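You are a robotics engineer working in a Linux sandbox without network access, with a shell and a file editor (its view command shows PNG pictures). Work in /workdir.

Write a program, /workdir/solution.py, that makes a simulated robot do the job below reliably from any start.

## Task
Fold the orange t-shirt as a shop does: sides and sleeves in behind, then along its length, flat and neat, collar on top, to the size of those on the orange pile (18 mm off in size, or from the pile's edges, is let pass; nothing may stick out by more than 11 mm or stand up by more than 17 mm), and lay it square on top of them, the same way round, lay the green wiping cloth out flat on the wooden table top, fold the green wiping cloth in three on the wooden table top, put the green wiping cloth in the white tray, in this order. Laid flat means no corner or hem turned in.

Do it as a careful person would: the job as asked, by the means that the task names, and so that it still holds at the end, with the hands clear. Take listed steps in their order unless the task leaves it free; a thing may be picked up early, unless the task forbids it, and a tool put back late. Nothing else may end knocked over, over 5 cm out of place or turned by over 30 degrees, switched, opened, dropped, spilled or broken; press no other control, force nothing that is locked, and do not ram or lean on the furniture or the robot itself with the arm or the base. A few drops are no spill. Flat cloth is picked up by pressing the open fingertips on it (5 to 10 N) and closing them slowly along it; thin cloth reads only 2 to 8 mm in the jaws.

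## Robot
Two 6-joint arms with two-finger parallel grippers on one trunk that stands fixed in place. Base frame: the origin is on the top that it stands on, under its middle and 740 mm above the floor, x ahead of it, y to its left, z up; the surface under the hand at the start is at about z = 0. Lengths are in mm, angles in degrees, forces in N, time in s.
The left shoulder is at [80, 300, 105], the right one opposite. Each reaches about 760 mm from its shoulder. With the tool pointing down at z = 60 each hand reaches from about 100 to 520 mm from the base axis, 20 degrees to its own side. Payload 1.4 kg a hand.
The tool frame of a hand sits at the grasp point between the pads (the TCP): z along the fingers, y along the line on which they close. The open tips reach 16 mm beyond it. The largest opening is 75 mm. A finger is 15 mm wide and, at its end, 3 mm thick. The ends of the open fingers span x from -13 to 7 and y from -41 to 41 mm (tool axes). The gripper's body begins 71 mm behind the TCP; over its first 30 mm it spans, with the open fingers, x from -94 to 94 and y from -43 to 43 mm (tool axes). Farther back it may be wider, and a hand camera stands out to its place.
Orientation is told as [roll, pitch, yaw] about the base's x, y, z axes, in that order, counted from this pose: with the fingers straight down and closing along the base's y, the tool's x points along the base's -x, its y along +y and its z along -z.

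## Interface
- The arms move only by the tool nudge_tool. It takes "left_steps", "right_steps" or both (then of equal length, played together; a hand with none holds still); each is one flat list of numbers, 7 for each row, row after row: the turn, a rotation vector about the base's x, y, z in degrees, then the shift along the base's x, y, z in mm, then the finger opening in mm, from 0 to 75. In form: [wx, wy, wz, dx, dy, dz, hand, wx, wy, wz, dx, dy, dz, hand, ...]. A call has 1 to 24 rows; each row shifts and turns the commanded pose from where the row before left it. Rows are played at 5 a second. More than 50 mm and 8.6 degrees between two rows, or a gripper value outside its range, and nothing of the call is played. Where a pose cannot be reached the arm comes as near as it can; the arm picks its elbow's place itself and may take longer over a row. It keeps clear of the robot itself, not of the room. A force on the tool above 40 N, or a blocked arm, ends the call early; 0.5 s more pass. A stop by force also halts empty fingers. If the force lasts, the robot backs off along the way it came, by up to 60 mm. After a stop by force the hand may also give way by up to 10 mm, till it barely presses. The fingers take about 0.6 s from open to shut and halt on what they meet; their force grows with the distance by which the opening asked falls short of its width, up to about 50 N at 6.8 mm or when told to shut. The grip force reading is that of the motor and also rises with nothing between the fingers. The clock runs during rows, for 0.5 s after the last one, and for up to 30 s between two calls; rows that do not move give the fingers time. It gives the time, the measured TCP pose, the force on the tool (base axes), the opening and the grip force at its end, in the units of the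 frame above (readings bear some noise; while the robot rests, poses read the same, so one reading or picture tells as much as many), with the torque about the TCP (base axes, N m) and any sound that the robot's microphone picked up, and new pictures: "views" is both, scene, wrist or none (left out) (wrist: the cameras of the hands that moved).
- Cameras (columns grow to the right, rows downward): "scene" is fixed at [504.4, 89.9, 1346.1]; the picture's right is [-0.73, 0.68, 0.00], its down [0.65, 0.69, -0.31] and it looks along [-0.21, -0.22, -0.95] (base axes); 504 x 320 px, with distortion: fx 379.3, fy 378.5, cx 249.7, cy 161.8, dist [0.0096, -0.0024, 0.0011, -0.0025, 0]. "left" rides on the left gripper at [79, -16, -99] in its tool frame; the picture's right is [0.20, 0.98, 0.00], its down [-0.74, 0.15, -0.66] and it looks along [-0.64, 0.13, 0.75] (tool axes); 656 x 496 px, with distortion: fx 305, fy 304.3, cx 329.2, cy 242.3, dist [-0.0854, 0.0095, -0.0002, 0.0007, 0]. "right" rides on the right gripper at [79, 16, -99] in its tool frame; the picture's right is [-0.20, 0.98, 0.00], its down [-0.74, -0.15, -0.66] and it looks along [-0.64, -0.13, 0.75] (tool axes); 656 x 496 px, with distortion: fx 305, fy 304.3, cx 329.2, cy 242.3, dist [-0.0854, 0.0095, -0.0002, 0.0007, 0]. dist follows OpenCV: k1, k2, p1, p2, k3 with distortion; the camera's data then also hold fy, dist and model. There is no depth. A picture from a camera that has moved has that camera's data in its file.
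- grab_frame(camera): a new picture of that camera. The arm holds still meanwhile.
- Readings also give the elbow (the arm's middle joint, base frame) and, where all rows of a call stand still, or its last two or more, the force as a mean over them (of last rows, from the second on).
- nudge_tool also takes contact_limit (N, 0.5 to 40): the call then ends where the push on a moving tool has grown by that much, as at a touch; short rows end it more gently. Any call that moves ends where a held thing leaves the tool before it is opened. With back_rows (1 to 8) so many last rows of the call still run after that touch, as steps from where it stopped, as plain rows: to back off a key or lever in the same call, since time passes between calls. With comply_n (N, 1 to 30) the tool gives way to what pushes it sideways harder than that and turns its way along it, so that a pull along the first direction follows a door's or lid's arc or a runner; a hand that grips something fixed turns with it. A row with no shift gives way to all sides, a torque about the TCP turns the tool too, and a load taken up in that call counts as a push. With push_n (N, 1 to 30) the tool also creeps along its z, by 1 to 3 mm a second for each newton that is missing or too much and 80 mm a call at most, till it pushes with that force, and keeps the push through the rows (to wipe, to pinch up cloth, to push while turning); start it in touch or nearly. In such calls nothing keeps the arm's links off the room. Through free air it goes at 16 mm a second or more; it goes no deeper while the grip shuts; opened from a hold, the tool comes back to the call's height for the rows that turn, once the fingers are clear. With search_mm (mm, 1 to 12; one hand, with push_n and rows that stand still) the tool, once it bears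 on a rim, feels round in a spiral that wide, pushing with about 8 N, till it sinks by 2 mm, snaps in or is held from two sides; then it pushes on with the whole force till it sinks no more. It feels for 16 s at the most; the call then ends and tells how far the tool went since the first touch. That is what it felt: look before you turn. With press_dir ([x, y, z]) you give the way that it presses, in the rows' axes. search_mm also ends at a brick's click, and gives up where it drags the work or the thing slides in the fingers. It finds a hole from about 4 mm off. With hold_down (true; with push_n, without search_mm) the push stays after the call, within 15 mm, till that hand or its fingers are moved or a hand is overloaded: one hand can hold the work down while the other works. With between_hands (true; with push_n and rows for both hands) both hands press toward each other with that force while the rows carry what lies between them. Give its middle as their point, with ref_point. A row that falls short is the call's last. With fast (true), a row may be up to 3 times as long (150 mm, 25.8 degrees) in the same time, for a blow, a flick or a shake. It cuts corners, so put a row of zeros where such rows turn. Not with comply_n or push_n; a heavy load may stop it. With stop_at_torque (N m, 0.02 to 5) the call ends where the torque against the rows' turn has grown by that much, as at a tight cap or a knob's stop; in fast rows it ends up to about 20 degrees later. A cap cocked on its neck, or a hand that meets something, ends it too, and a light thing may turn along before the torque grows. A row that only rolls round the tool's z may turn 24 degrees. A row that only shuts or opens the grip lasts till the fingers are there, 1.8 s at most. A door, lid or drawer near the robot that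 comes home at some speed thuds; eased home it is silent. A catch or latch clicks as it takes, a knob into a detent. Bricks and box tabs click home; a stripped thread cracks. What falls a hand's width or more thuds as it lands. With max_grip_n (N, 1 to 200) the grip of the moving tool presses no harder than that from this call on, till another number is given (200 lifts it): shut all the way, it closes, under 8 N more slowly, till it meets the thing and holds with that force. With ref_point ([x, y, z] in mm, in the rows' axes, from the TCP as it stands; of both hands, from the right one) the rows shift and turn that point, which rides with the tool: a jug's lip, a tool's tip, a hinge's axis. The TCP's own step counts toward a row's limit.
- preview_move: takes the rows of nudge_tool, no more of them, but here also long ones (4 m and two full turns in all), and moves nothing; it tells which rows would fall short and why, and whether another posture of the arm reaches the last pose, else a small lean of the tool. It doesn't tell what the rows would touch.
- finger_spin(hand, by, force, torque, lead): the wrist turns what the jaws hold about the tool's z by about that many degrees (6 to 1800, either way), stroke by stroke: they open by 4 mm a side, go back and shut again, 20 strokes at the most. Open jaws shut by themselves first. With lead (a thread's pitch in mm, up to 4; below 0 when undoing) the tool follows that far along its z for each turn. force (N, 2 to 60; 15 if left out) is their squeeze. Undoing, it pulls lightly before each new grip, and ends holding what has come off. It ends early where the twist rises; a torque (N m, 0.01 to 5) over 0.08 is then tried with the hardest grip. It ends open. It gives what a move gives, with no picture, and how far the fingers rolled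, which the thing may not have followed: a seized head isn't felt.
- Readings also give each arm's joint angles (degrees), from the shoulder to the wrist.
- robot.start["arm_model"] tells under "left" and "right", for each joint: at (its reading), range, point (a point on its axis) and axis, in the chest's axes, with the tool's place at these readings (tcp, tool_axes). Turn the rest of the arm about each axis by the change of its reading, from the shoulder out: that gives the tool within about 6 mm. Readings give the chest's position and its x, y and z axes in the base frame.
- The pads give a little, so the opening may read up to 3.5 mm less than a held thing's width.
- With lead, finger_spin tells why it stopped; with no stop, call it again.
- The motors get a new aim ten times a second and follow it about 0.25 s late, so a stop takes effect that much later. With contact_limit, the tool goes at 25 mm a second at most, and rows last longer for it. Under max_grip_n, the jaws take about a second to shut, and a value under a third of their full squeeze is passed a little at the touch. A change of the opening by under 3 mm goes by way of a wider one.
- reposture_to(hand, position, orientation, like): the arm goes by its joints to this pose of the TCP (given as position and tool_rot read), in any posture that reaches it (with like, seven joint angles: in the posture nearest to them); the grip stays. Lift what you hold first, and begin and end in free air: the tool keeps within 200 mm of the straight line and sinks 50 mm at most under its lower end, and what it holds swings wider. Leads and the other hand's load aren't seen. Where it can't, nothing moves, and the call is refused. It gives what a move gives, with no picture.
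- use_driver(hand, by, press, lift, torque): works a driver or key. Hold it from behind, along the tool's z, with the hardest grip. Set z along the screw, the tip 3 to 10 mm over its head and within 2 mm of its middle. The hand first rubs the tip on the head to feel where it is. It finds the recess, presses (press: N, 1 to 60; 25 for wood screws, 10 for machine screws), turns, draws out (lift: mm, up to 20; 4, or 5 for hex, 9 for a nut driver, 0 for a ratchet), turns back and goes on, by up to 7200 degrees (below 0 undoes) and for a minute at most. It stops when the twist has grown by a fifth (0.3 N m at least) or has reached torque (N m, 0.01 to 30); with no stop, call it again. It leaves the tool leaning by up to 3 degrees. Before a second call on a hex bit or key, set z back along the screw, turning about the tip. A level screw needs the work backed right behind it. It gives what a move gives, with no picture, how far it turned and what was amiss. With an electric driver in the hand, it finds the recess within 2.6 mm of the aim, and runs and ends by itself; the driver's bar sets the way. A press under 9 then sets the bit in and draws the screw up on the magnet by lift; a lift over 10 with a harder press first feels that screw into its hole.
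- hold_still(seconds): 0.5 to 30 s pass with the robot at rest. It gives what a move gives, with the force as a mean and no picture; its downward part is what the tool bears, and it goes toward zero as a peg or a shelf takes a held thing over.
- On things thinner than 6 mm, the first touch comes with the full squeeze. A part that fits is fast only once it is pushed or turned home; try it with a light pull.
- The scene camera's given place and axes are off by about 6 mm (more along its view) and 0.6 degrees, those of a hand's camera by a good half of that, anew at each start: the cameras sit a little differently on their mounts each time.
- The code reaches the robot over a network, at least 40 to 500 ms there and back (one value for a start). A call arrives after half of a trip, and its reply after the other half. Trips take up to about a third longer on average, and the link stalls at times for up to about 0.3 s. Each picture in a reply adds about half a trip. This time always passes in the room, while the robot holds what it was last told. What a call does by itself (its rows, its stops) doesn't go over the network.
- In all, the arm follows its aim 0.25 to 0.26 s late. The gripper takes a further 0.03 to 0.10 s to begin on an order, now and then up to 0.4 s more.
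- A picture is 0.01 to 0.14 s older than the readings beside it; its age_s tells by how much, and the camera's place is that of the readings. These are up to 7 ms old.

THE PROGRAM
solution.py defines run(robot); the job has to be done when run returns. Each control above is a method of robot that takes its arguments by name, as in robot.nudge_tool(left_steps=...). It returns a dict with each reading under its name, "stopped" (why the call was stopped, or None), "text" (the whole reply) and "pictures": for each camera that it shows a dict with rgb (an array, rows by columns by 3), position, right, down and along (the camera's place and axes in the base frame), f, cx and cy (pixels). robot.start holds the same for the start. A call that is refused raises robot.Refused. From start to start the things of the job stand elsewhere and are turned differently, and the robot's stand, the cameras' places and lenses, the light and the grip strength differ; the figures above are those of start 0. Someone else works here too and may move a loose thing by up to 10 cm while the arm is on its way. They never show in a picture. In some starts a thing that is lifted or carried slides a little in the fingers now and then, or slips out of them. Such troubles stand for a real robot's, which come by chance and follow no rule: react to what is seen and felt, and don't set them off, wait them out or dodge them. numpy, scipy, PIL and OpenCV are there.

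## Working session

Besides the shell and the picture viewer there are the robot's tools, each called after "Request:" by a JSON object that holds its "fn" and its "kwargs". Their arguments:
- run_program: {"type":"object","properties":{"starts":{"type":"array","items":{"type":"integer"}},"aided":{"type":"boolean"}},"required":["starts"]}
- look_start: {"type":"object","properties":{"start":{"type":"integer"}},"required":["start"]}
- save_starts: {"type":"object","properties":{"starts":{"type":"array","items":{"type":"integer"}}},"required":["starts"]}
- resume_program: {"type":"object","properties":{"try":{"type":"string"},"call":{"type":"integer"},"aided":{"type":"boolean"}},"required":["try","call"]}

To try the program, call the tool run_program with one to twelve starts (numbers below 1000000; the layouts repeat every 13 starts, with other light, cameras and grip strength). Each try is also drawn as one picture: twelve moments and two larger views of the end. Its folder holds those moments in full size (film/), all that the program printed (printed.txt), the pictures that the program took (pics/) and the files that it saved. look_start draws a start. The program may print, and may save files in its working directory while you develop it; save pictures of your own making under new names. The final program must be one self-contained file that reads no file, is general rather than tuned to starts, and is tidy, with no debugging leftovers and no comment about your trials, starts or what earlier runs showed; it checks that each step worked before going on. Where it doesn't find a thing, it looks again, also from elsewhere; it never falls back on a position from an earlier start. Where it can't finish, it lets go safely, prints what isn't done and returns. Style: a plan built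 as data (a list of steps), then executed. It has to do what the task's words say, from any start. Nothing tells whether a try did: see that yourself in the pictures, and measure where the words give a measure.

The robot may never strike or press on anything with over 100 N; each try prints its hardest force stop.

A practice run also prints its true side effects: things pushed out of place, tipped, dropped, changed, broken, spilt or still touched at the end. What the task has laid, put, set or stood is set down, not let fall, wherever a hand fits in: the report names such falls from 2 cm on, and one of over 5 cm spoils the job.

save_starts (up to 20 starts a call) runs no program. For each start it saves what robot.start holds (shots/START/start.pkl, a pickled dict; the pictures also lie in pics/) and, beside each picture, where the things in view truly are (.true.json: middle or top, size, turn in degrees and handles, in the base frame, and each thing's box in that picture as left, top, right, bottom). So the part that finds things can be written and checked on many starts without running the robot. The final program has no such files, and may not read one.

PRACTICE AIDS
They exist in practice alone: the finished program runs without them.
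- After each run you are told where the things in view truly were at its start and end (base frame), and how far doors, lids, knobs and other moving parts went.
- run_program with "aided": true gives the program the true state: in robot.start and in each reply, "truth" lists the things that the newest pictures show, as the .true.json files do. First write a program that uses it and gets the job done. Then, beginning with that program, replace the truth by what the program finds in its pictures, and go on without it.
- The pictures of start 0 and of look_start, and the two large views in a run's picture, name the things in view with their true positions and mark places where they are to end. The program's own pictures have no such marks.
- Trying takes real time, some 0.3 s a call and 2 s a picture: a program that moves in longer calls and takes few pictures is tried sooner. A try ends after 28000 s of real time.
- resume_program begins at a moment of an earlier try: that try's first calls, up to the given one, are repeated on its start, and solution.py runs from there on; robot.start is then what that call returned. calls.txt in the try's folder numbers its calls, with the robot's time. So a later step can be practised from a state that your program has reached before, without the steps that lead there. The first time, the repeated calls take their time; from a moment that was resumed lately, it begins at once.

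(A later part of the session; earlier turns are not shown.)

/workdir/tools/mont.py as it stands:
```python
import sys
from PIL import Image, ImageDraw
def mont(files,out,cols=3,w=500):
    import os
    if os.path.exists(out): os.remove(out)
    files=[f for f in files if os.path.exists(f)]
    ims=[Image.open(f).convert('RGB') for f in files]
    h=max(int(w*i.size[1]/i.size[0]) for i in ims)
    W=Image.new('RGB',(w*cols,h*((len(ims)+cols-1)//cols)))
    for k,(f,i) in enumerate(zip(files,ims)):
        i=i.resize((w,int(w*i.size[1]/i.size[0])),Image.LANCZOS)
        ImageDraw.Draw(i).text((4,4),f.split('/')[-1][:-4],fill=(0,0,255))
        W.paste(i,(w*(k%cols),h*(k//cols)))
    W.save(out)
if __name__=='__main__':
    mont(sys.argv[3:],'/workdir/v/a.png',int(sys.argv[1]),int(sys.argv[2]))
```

View /workdir/v/a.png

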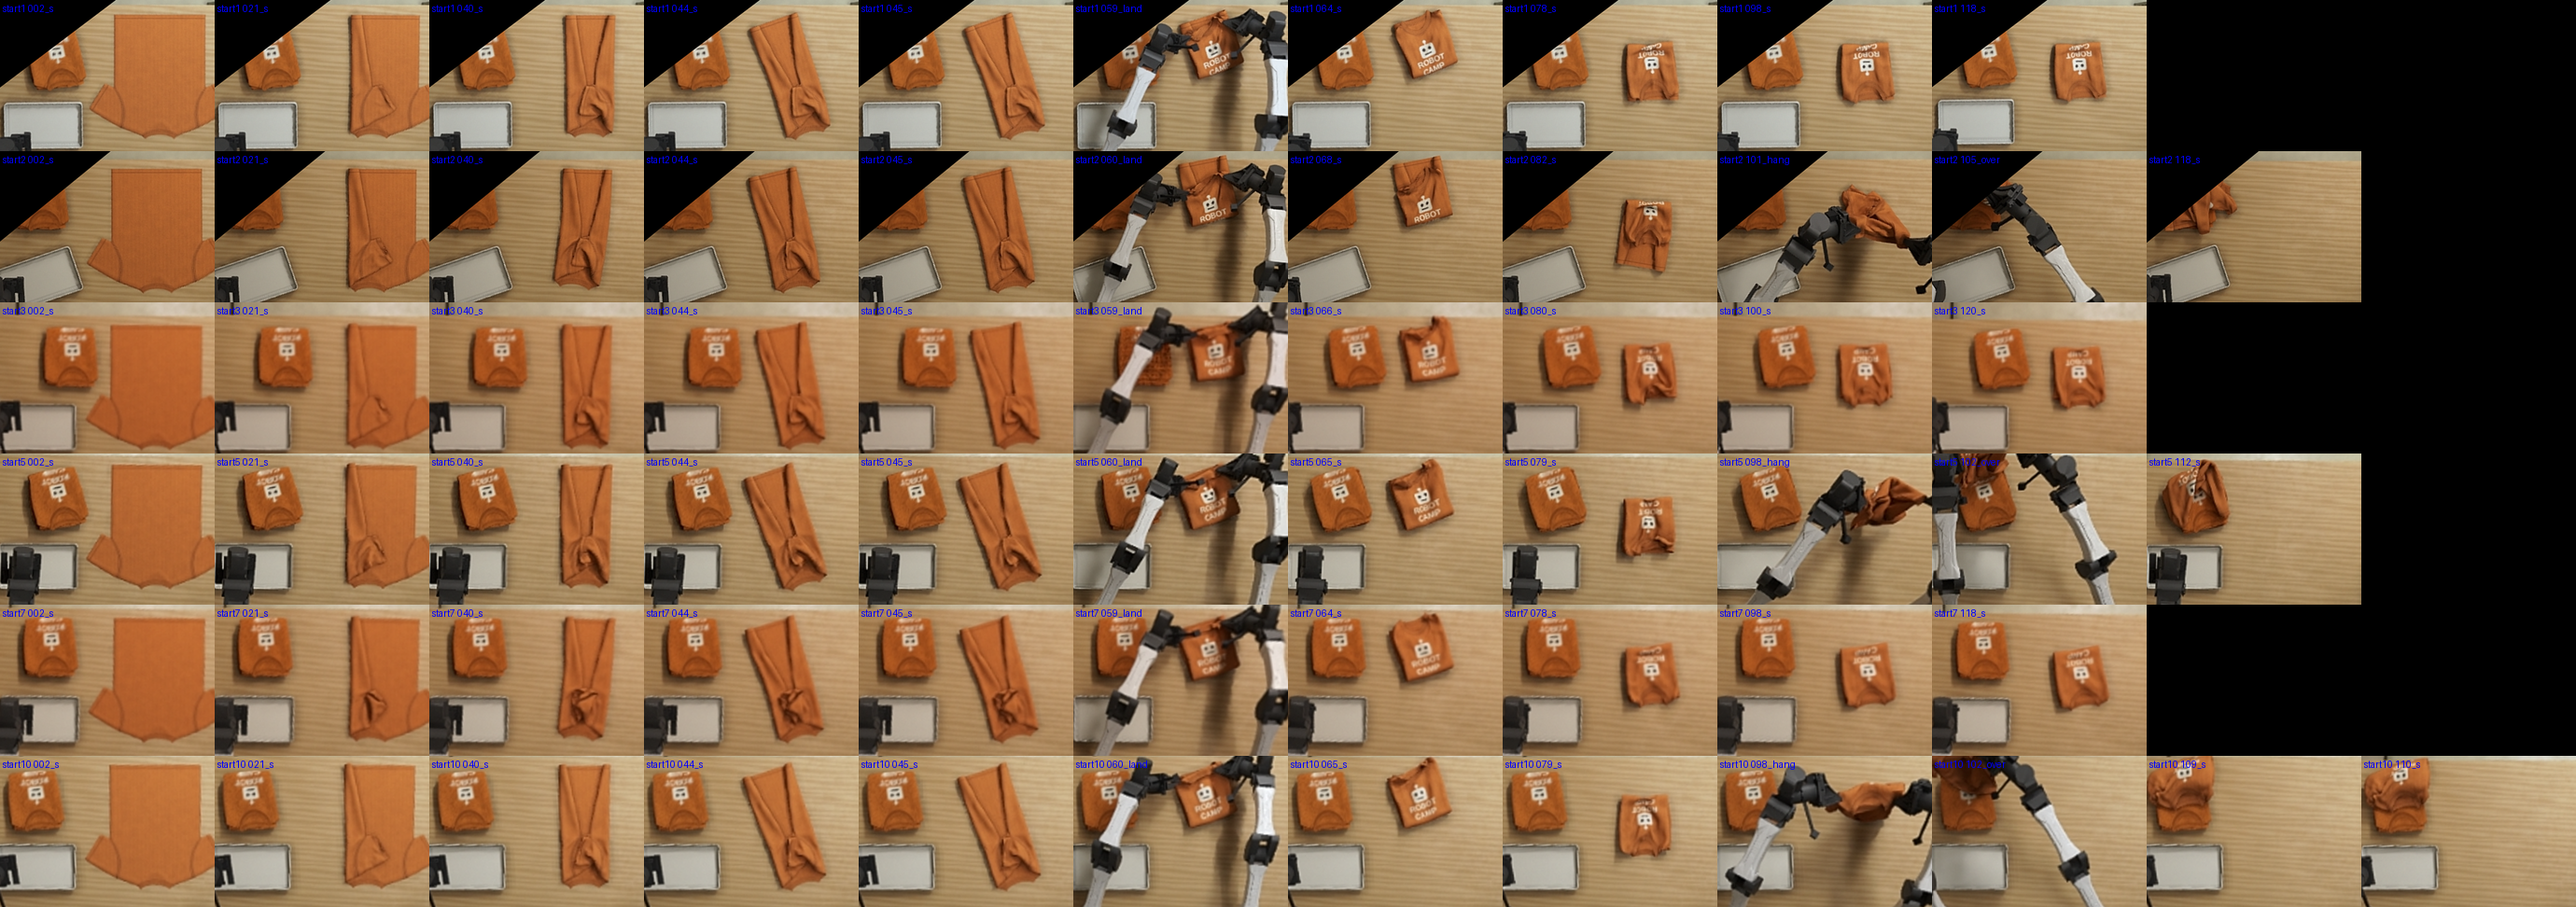

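```bash
cd /workdir; python3 - <<'E'
import glob
from PIL import Image, ImageDraw
runs=[1,2,3,5,7,10]
W=Image.new('RGB',(400*6,400*3))
for j,n in enumerate(runs):
    fs=sorted(glob.glob(f'runs/013_start{n}/top_*_s.png'))
    for i,(f,(cx,cy),R) in enumerate(((fs[4],(330,-260),170),(fs[5],(590,-170),170),(fs[6],(470,-205),170))):
        box=[int(v/1.5) for v in (450-cy-R,760-cx-R,450-cy+R,760-cx+R)]
        im=Image.open(f).crop(box).resize((400,400),Image.LANCZOS); ImageDraw.Draw(im).text((3,3),f[5:],fill=(0,0,255)); W.paste(im,(400*j,400*i))
W.save('v/a.png')
E
for n in 5 7 10; do echo "=== $n"; grep -E 'STEP|SETBACK|far |packet|jaws|held|clear|TRUTH' runs/013_start$n/log.txt | tail -n +8 | cut -c1-240; done
```

```text
=== 5
TRUTH 40 47.4 {'centre': [442.0, -252.0, 8.0], 'top_z': 39.0, 'own_corners': [[690.0, -155.0, 13.0], [690.0, -343.0, 8.0], [303.0, -236.0, 27.0], [310.0, -305.0, 5.0]], 'lies_open': 0.53, 'neck': [221.0, -252.0, 2.0]}
strip [ 221.8 -243.2] -0.2 494 199 near 206 far 762 [[95, 98, 98, 102, 102, 100, 103], [95, 99, 98, 100, 100, 104, 105]]
TRUTH 44 56.1 {'centre': [435.0, -202.0, 8.0], 'top_z': 39.0, 'own_corners': [[636.0, -31.0, 9.0], [698.0, -206.0, 7.0], [299.0, -233.0, 27.0], [327.0, -296.0, 5.0]], 'lies_open': 0.54, 'neck': [226.0, -273.0, 2.0]}
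strip [ 228.1 -271. ] 19.4 489 201 near 242 far 651 [[98, 98, 96, 102, 104, 104, 103], [96, 99, 101, 102, 102, 105, 107]]
STEP fold_length {'height': 160} call 44
TRUTH 45 56.1 {'centre': [435.0, -202.0, 8.0], 'top_z': 39.0, 'own_corners': [[636.0, -31.0, 9.0], [698.0, -206.0, 7.0], [299.0, -233.0, 27.0], [327.0, -296.0, 5.0]], 'lies_open': 0.54, 'neck': [226.0, -273.0, 2.0]}
 56 held     t=67.0 |l [ 221.5 -195.6   18.3] err[-0.1  1.8  3.7] rot[-0.3 -0.1 -0.1] F[-0.7  4.4 -0.7] w4.2 |r [ 261.7 -340.1    6.9] err[-2.6 -0.9 -3.8] rot[-0.1  0.5 -0.2] F[ 0.  -0.4 -1. ] w3.1 
jaws {'left': array([40. , 75.9]), 'right': array([ 29. , -70.3])} -0.744464072452331 73.09800538571704
clear [72, 38]
STEP turn_round {'bite': 28, 'lift': 5} call 63
TRUTH 65 80.5 {'centre': [571.0, -155.0, 15.0], 'top_z': 57.0, 'own_corners': [[632.0, -33.0, 9.0], [691.0, -207.0, 5.0], [573.0, -153.0, 5.0], [603.0, -161.0, 9.0]], 'lies_open': 0.26, 'neck': [650.0, -138.0, 13.0]}
packet [ 591.6 -147. ] 17.9 247 215
 73 held     t=89.4 |r [ 485.  -182.1   13.9] err[-3.8 -1.4  0.6] rot[ 0.3  0.3 -0.2] F[-0.8 -0.7 -0.3] w4.2 
STEP stack {'bite': 20, 'roll': 25, 'span': 50} call 77
TRUTH 79 105.2 {'centre': [458.0, -204.0, 14.0], 'top_z': 52.0, 'own_corners': [[357.0, -300.0, 9.0], [361.0, -115.0, 5.0], [451.0, -206.0, 5.0], [427.0, -189.0, 8.0]], 'lies_open': 0.26, 'neck': [381.0, -192.0, 14.0]}
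packet [ 464.  -200.2] 0.4 235 208
 96 held     t=121.2 |l [ 359.4 -105.3   18.9] err[1.4 1.1 4.6] rot[-0.5 -0.4  0.1] F[-2.9  1.7  0. ] w4.7 |r [ 362.4 -300.6    8. ] err[-0.1 -1.8 -3.5] rot[-0.   0.3 -0.1] F[-1.3 -0.5  1. ] w3.6 
jaws {'left': array([-87.5,  91.6]), 'right': array([-81.6, -87.6])}
far 187 hang 202
TRUTH 112 141.4 {'centre': [603.0, 194.0, 62.0], 'top_z': 122.0, 'own_corners': [[500.0, 71.0, 47.0], [658.0, 74.0, 29.0], [592.0, 289.0, 1.0], [586.0, 180.0, 45.0]], 'lies_open': 0.23, 'neck': [511.0, 258.0, 43.0]}
=== 7
TRUTH 40 42.5 {'centre': [447.0, -239.0, 8.0], 'top_z': 47.0, 'own_corners': [[693.0, -160.0, 13.0], [688.0, -345.0, 13.0], [359.0, -204.0, 32.0], [375.0, -224.0, 21.0]], 'lies_open': 0.5, 'neck': [228.0, -217.0, 2.0]}
strip [ 219.5 -226.4] -4.7 493 196 near 195 far 777 [[100, 99, 95, 94, 99, 105, 107], [90, 95, 99, 101, 101, 99, 96]]
TRUTH 44 52.3 {'centre': [440.0, -187.0, 8.0], 'top_z': 47.0, 'own_corners': [[644.0, -26.0, 7.0], [701.0, -203.0, 9.0], [344.0, -189.0, 32.0], [367.0, -202.0, 21.0]], 'lies_open': 0.52, 'neck': [227.0, -246.0, 2.0]}
strip [ 219.7 -262.5] 17.5 491 199 near 230 far 655 [[102, 101, 96, 96, 101, 108, 106], [90, 96, 99, 102, 103, 105, 105]]
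STEP fold_length {'height': 120, 'tilt': 25, 'spin': 80} call 44
TRUTH 45 52.3 {'centre': [440.0, -187.0, 8.0], 'top_z': 47.0, 'own_corners': [[644.0, -26.0, 7.0], [701.0, -203.0, 9.0], [344.0, -189.0, 32.0], [367.0, -202.0, 21.0]], 'lies_open': 0.52, 'neck': [227.0, -246.0, 2.0]}
 56 held     t=61.7 |l [ 227.1 -166.    12.4] err[-0.5  4.  -1.8] rot[ 0.6  0.3 -0.1] F[-1.6  4.5 -0.2] w3.7 |r [ 258.  -314.8    7.3] err[-0.6 -2.5 -3.4] rot[-0.5  0.   0. ] F[ 0.1 -0.1  0.4] w3.6 
jaws {'left': array([37.3, 80.8]), 'right': array([ 30.8, -67.4])} 0.6528245707685443 74.08340810840657
clear [63, 50]
STEP turn_round {'lift': 18} call 62
TRUTH 64 73.9 {'centre': [575.0, -148.0, 15.0], 'top_z': 49.0, 'own_corners': [[644.0, -28.0, 6.0], [700.0, -206.0, 9.0], [567.0, -149.0, 8.0], [558.0, -150.0, 13.0]], 'lies_open': 0.27, 'neck': [694.0, -113.0, 4.0]}
packet [ 589.4 -150.3] 18.4 253 215
 72 held     t=82.6 |r [ 507.6 -178.2   11.4] err[-5.6 -2.9 -2.3] rot[-0.4  1.3  0.1] F[ 0.6 -0.5 -0.4] w5.4 
STEP stack {'tilt': 15} call 76
TRUTH 78 98.2 {'centre': [481.0, -205.0, 14.0], 'top_z': 44.0, 'own_corners': [[388.0, -310.0, 6.0], [370.0, -125.0, 7.0], [489.0, -208.0, 5.0], [498.0, -207.0, 12.0]], 'lies_open': 0.26, 'neck': [359.0, -215.0, 7.0]}
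packet [ 473.2 -208.8] 7.1 246 211
 95 held     t=111.7 |l [ 358.1 -127.2   14. ] err[ 0.7  7.7 -0.6] rot[1.2 0.4 0.2] F[-2.   2.8 -0.4] w0.2 |r [ 394.6 -299.1   10.6] err[ 2.5 -6.1 -1.2] rot[-1.2 -0.8  0. ] F[ 0.7 -1.7  0.8] w4.4 
SETBACK the fingers shut on nothing
STEP stack {'tilt': 15} call 96
TRUTH 98 115.6 {'centre': [480.0, -210.0, 14.0], 'top_z': 35.0, 'own_corners': [[391.0, -317.0, 6.0], [367.0, -135.0, 6.0], [488.0, -211.0, 5.0], [497.0, -210.0, 12.0]], 'lies_open': 0.27, 'neck': [358.0, -230.0, 5.0]}
packet [ 472.1 -214.9] 8.9 248 211
115 held     t=129.3 |l [ 347.6 -130.9   11.3] err[-3.4  7.4 -3.4] rot[ 1.6  0.5 -0.1] F[-2.4  3.  -0.9] w0.2 |r [ 392.  -307.7   10.5] err[ 0.6 -7.7 -1.3] rot[-1.2 -0.2 -0.2] F[ 0.2 -1.3  1.6] w4.3 
SETBACK the fingers shut on nothing
TRUTH 118 133.3 {'centre': [479.0, -214.0, 14.0], 'top_z': 35.0, 'own_corners': [[394.0, -322.0, 6.0], [366.0, -144.0, 6.0], [487.0, -214.0, 5.0], [496.0, -213.0, 12.0]], 'lies_open': 0.27, 'neck': [358.0, -238.0, 4.0]}
=== 10
TRUTH 40 50.1 {'centre': [442.0, -252.0, 8.0], 'top_z': 39.0, 'own_corners': [[692.0, -153.0, 13.0], [689.0, -344.0, 14.0], [297.0, -221.0, 25.0], [329.0, -306.0, 22.0]], 'lies_open': 0.52, 'neck': [220.0, -251.0, 2.0]}
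strip [ 232.6 -242.8] 0.6 492 197 near 218 far 765 [[94, 98, 97, 98, 101, 100, 102], [96, 98, 97, 98, 101, 102, 104]]
TRUTH 44 59.2 {'centre': [436.0, -203.0, 8.0], 'top_z': 39.0, 'own_corners': [[640.0, -32.0, 9.0], [697.0, -213.0, 14.0], [290.0, -220.0, 25.0], [346.0, -292.0, 22.0]], 'lies_open': 0.54, 'neck': [225.0, -270.0, 2.0]}
strip [ 237.9 -268.9] 19.5 493 200 near 251 far 661 [[98, 100, 97, 101, 103, 104, 103], [94, 99, 100, 102, 102, 103, 106]]
STEP fold_length {'height': 120, 'tilt': 45} call 44
TRUTH 45 59.2 {'centre': [436.0, -203.0, 8.0], 'top_z': 39.0, 'own_corners': [[640.0, -32.0, 9.0], [697.0, -213.0, 14.0], [290.0, -220.0, 25.0], [346.0, -292.0, 22.0]], 'lies_open': 0.54, 'neck': [225.0, -270.0, 2.0]}
 56 held     t=71.3 |l [ 223.  -188.7   17. ] err[0.3 2.1 2.6] rot[ 0.1 -0.1 -0.2] F[ 0.9 -2.1  0.6] w3.2 |r [ 253.6 -335.6    6.7] err[-2.5 -0.  -4. ] rot[0.  0.5 0.3] F[ 0.2  0.5 -0.8] w3.2 
jaws {'left': array([40. , 76.7]), 'right': array([ 31.6, -70.5])} -1.1634027471395783 73.58274345591136
clear [59, 21]
STEP turn_round {} call 63
TRUTH 65 86.1 {'centre': [582.0, -155.0, 14.0], 'top_z': 53.0, 'own_corners': [[641.0, -34.0, 8.0], [696.0, -211.0, 13.0], [593.0, -149.0, 4.0], [635.0, -185.0, 10.0]], 'lies_open': 0.26, 'neck': [662.0, -134.0, 16.0]}
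packet [ 607.7 -140.9] 18.2 248 210
 73 held     t=95.8 |r [ 495.  -175.5    8.5] err[-6.5 -3.4 -5.1] rot[0.2 1.6 0.2] F[-0.5 -0.1 -0.3] w4.6 
STEP stack {'bite': 24, 'roll': 15, 'span': 45, 'tilt': 40} call 77
TRUTH 79 121.7 {'centre': [467.0, -196.0, 13.0], 'top_z': 42.0, 'own_corners': [[367.0, -291.0, 9.0], [382.0, -104.0, 12.0], [452.0, -200.0, 4.0], [426.0, -151.0, 11.0]], 'lies_open': 0.27, 'neck': [339.0, -194.0, 2.0]}
packet [ 478.  -184.9] 0.1 244 210
 96 held     t=140.2 |l [ 370.9 -101.6   16.8] err[ 2.5 -0.3  2.5] rot[-0.1 -0.3  0. ] F[-1.2  2.1  0.3] w2.9 |r [ 369.3 -278.5    8.5] err[-0.3 -3.2 -3.1] rot[ 0.   0.4 -0.2] F[-0.4 -0.7  0.7] w8.3 
jaws {'left': array([-85. ,  82.3]), 'right': array([-72.5, -81.1])}
far 166 hang 201
SETBACK stopped in row 10 (left hand): the arm was blocked; the commanded pose is now the measured one
STEP stack {'bite': 24, 'roll': 15, 'span': 45, 'tilt': 40} call 105
TRUTH 109 160.7 {'centre': [639.0, 204.0, 50.0], 'top_z': 95.0, 'own_corners': [[576.0, 121.0, 49.0], [578.0, 119.0, 24.0], [609.0, 323.0, 43.0], [642.0, 200.0, 50.0]], 'lies_open': 0.27, 'neck': [537.0, 200.0, 44.0]}
SETBACK the pile is not in sight
TRUTH 110 160.7 {'centre': [639.0, 204.0, 50.0], 'top_z': 95.0, 'own_corners': [[576.0, 121.0, 49.0], [578.0, 119.0, 24.0], [609.0, 323.0, 43.0], [642.0, 200.0, 50.0]], 'lies_open': 0.27, 'neck': [537.0, 200.0, 44.0]}
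```

View /workdir/v/a.png

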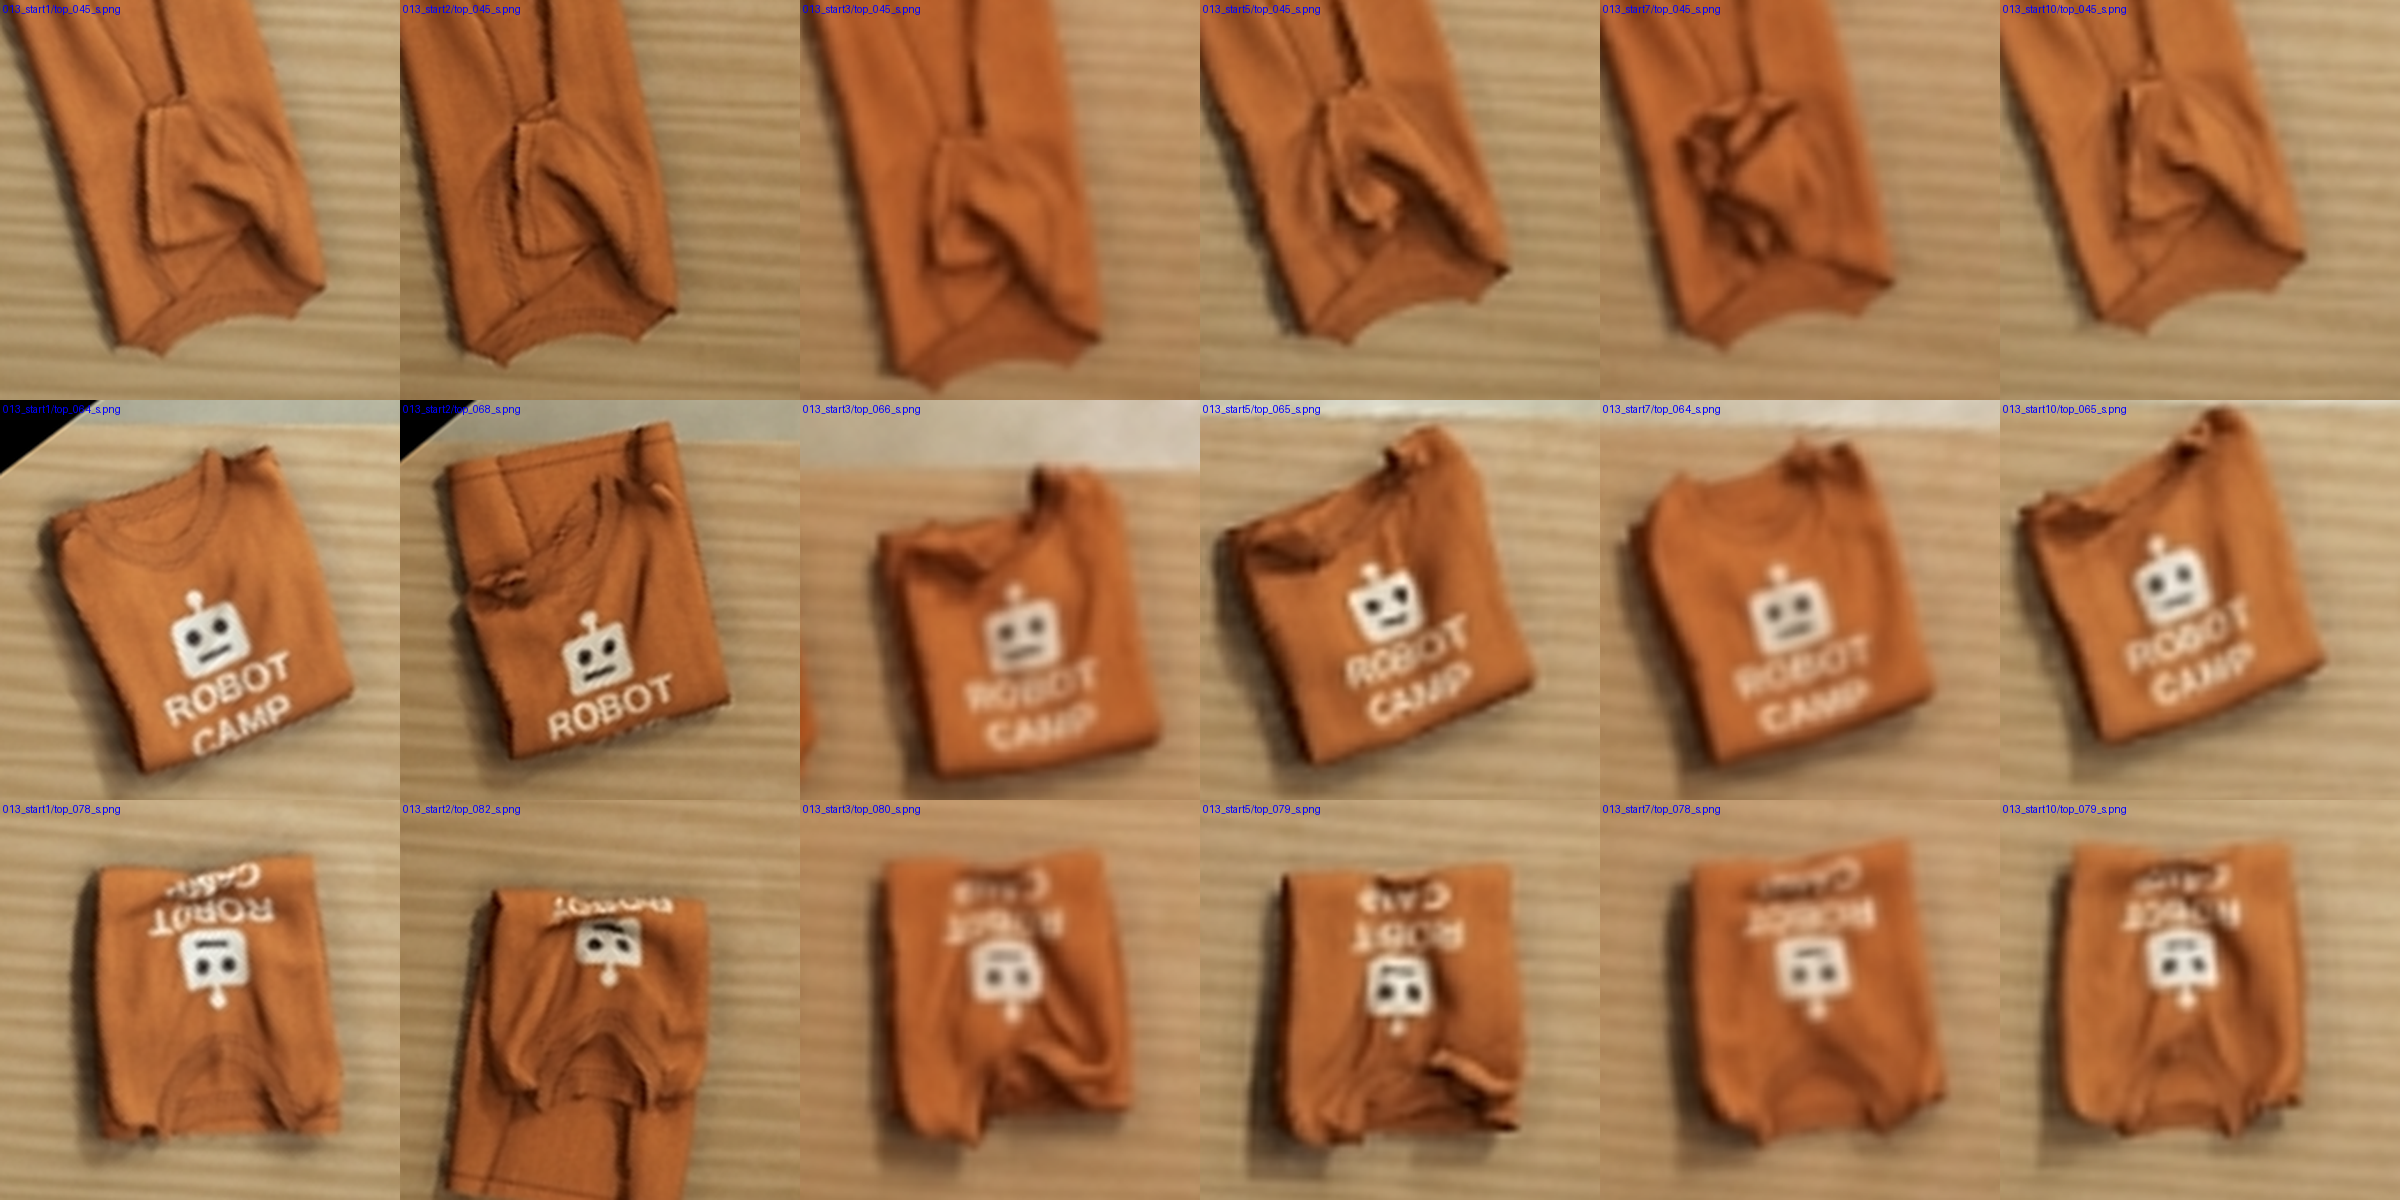

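```bash
cd /workdir; ls runs/013_start5 runs/013_start10 | grep w_ | tail -40 | tr '\n' ' '; python3 tools/mont.py 6 420 runs/013_start5/w_09[0-9]* runs/013_start5/w_100* runs/013_start10/w_09[0-9]* runs/013_start10/w_100* runs/013_start1/w_09* runs/013_start1/w_113* runs/013_start1/w_114* runs/013_start2/w_09[3-9]* runs/013_start2/w_10[0-3]*
```

```text
w_061_land.png w_062_land.png w_070_press.png w_072_shut.png w_076_towed.png w_083_pile.png w_084_pile.png w_091_press.png w_092_press.png w_094_shut.png w_095_shut.png w_099_hang.png w_100_hang.png w_007_press.png w_009_shut.png w_019_after.png w_026_press.png w_028_shut.png w_038_after.png w_051_press.png w_052_press.png w_054_shut.png w_055_shut.png w_061_land.png w_062_land.png w_070_press.png w_072_shut.png w_076_towed.png w_083_pile.png w_084_pile.png w_091_press.png w_092_press.png w_094_shut.png w_095_shut.png w_099_hang.png w_100_hang.png w_105_laid.png w_106_laid.png w_109_done.png w_110_done.png 
```

View /workdir/v/a.png

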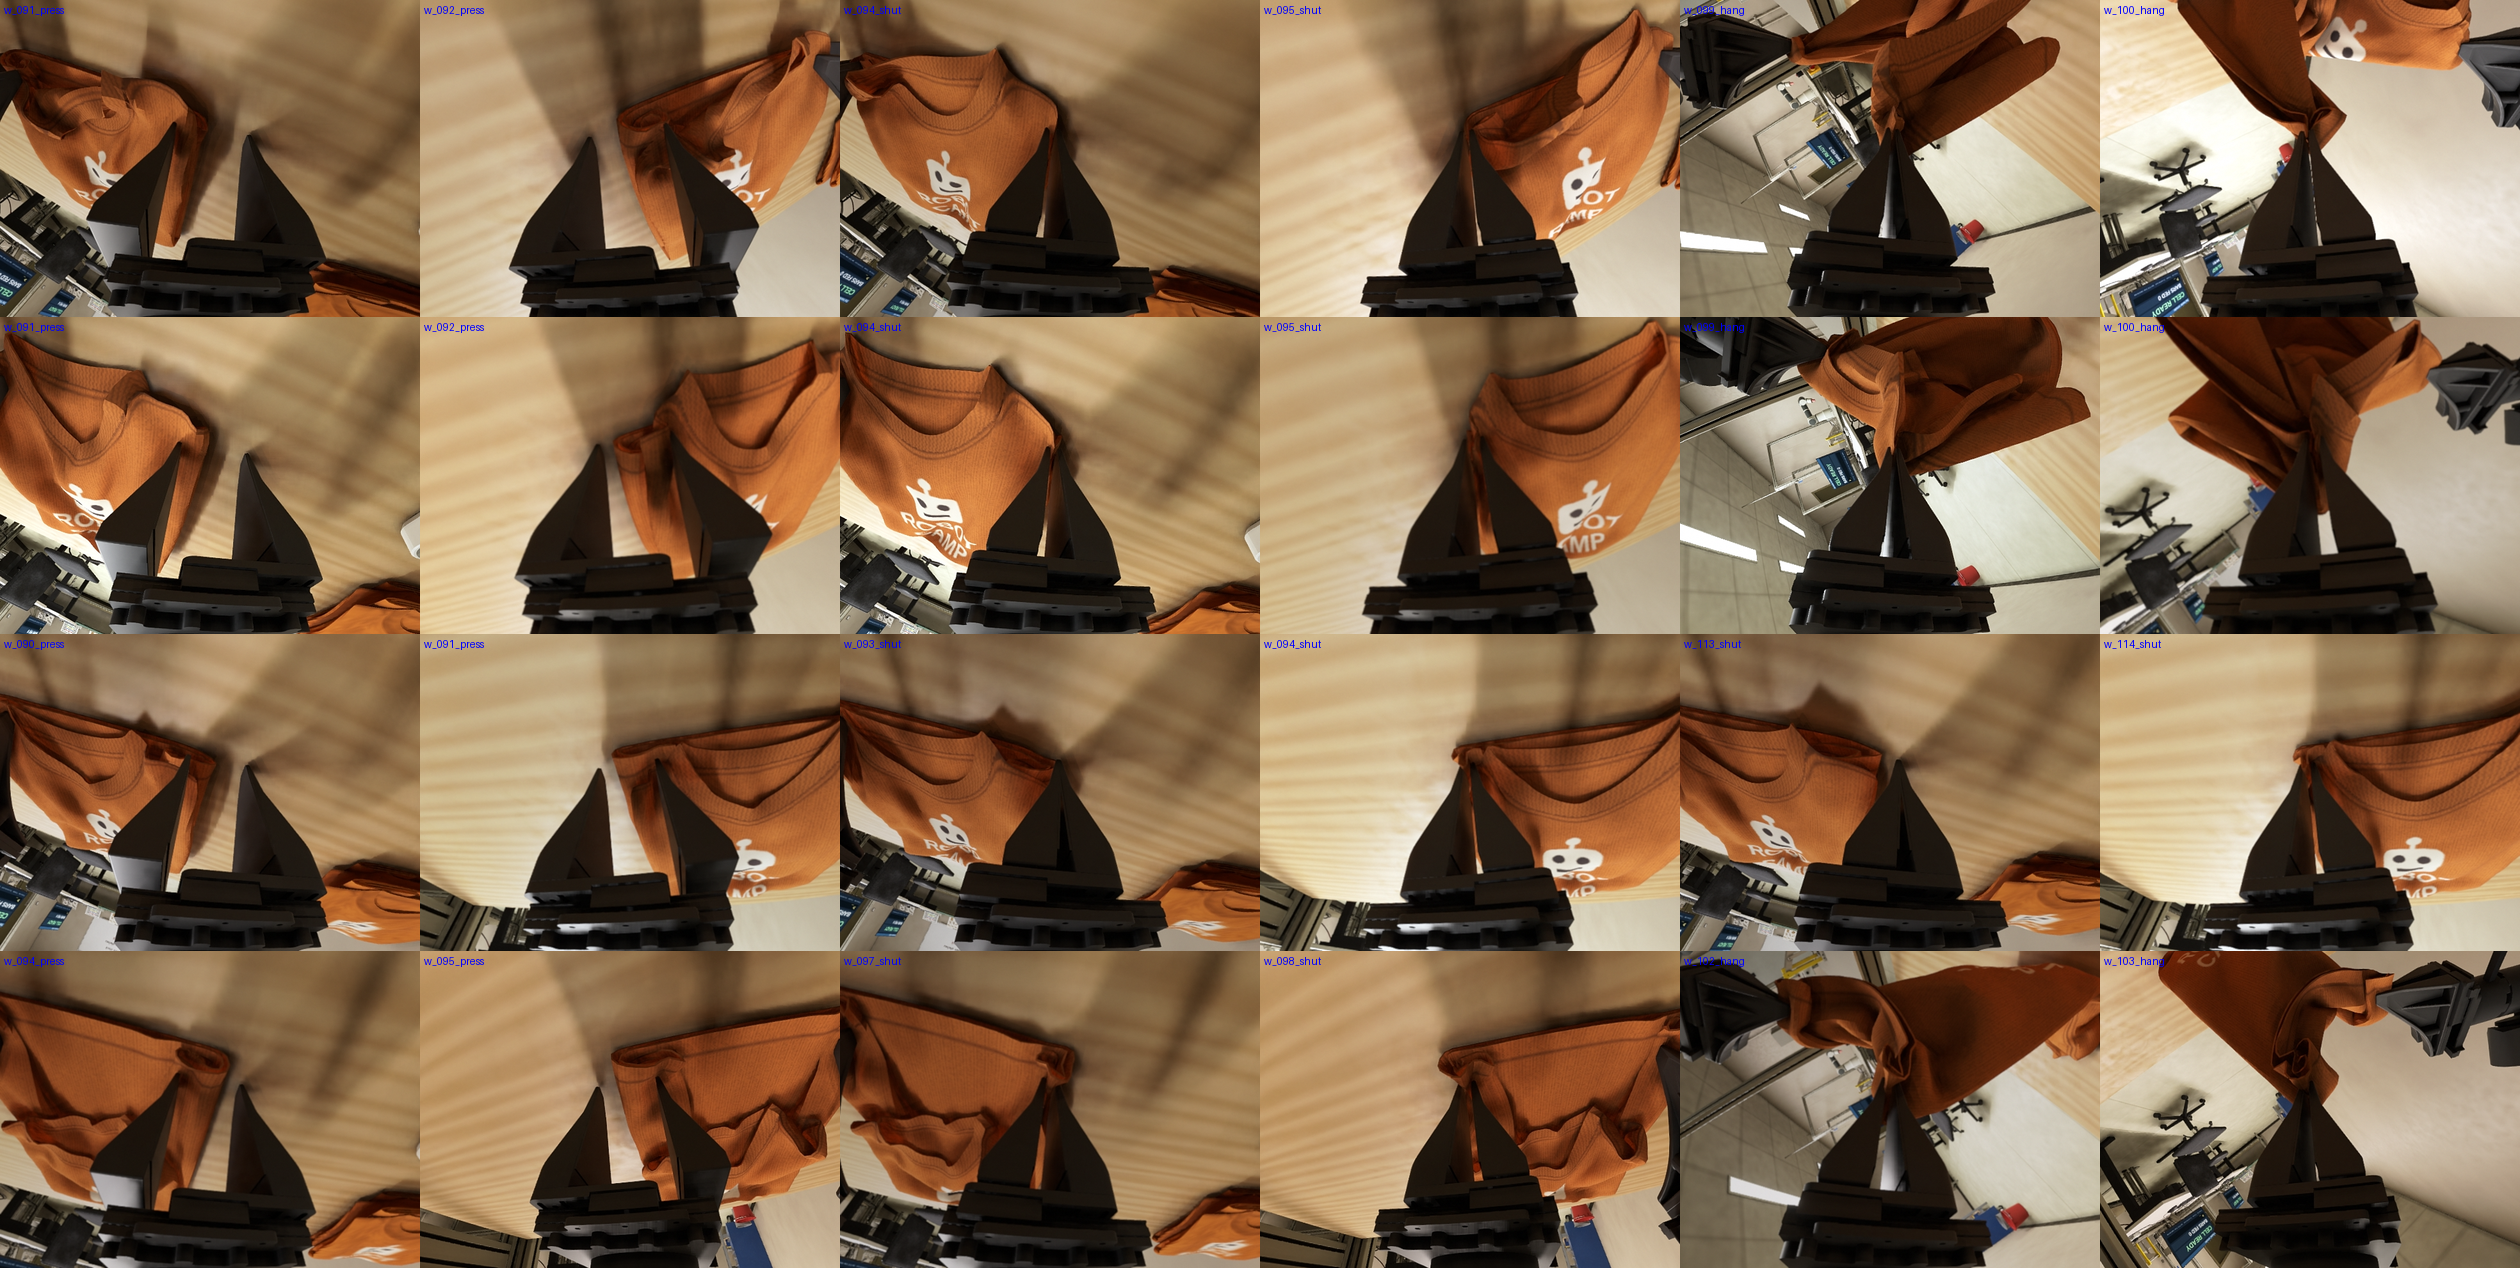

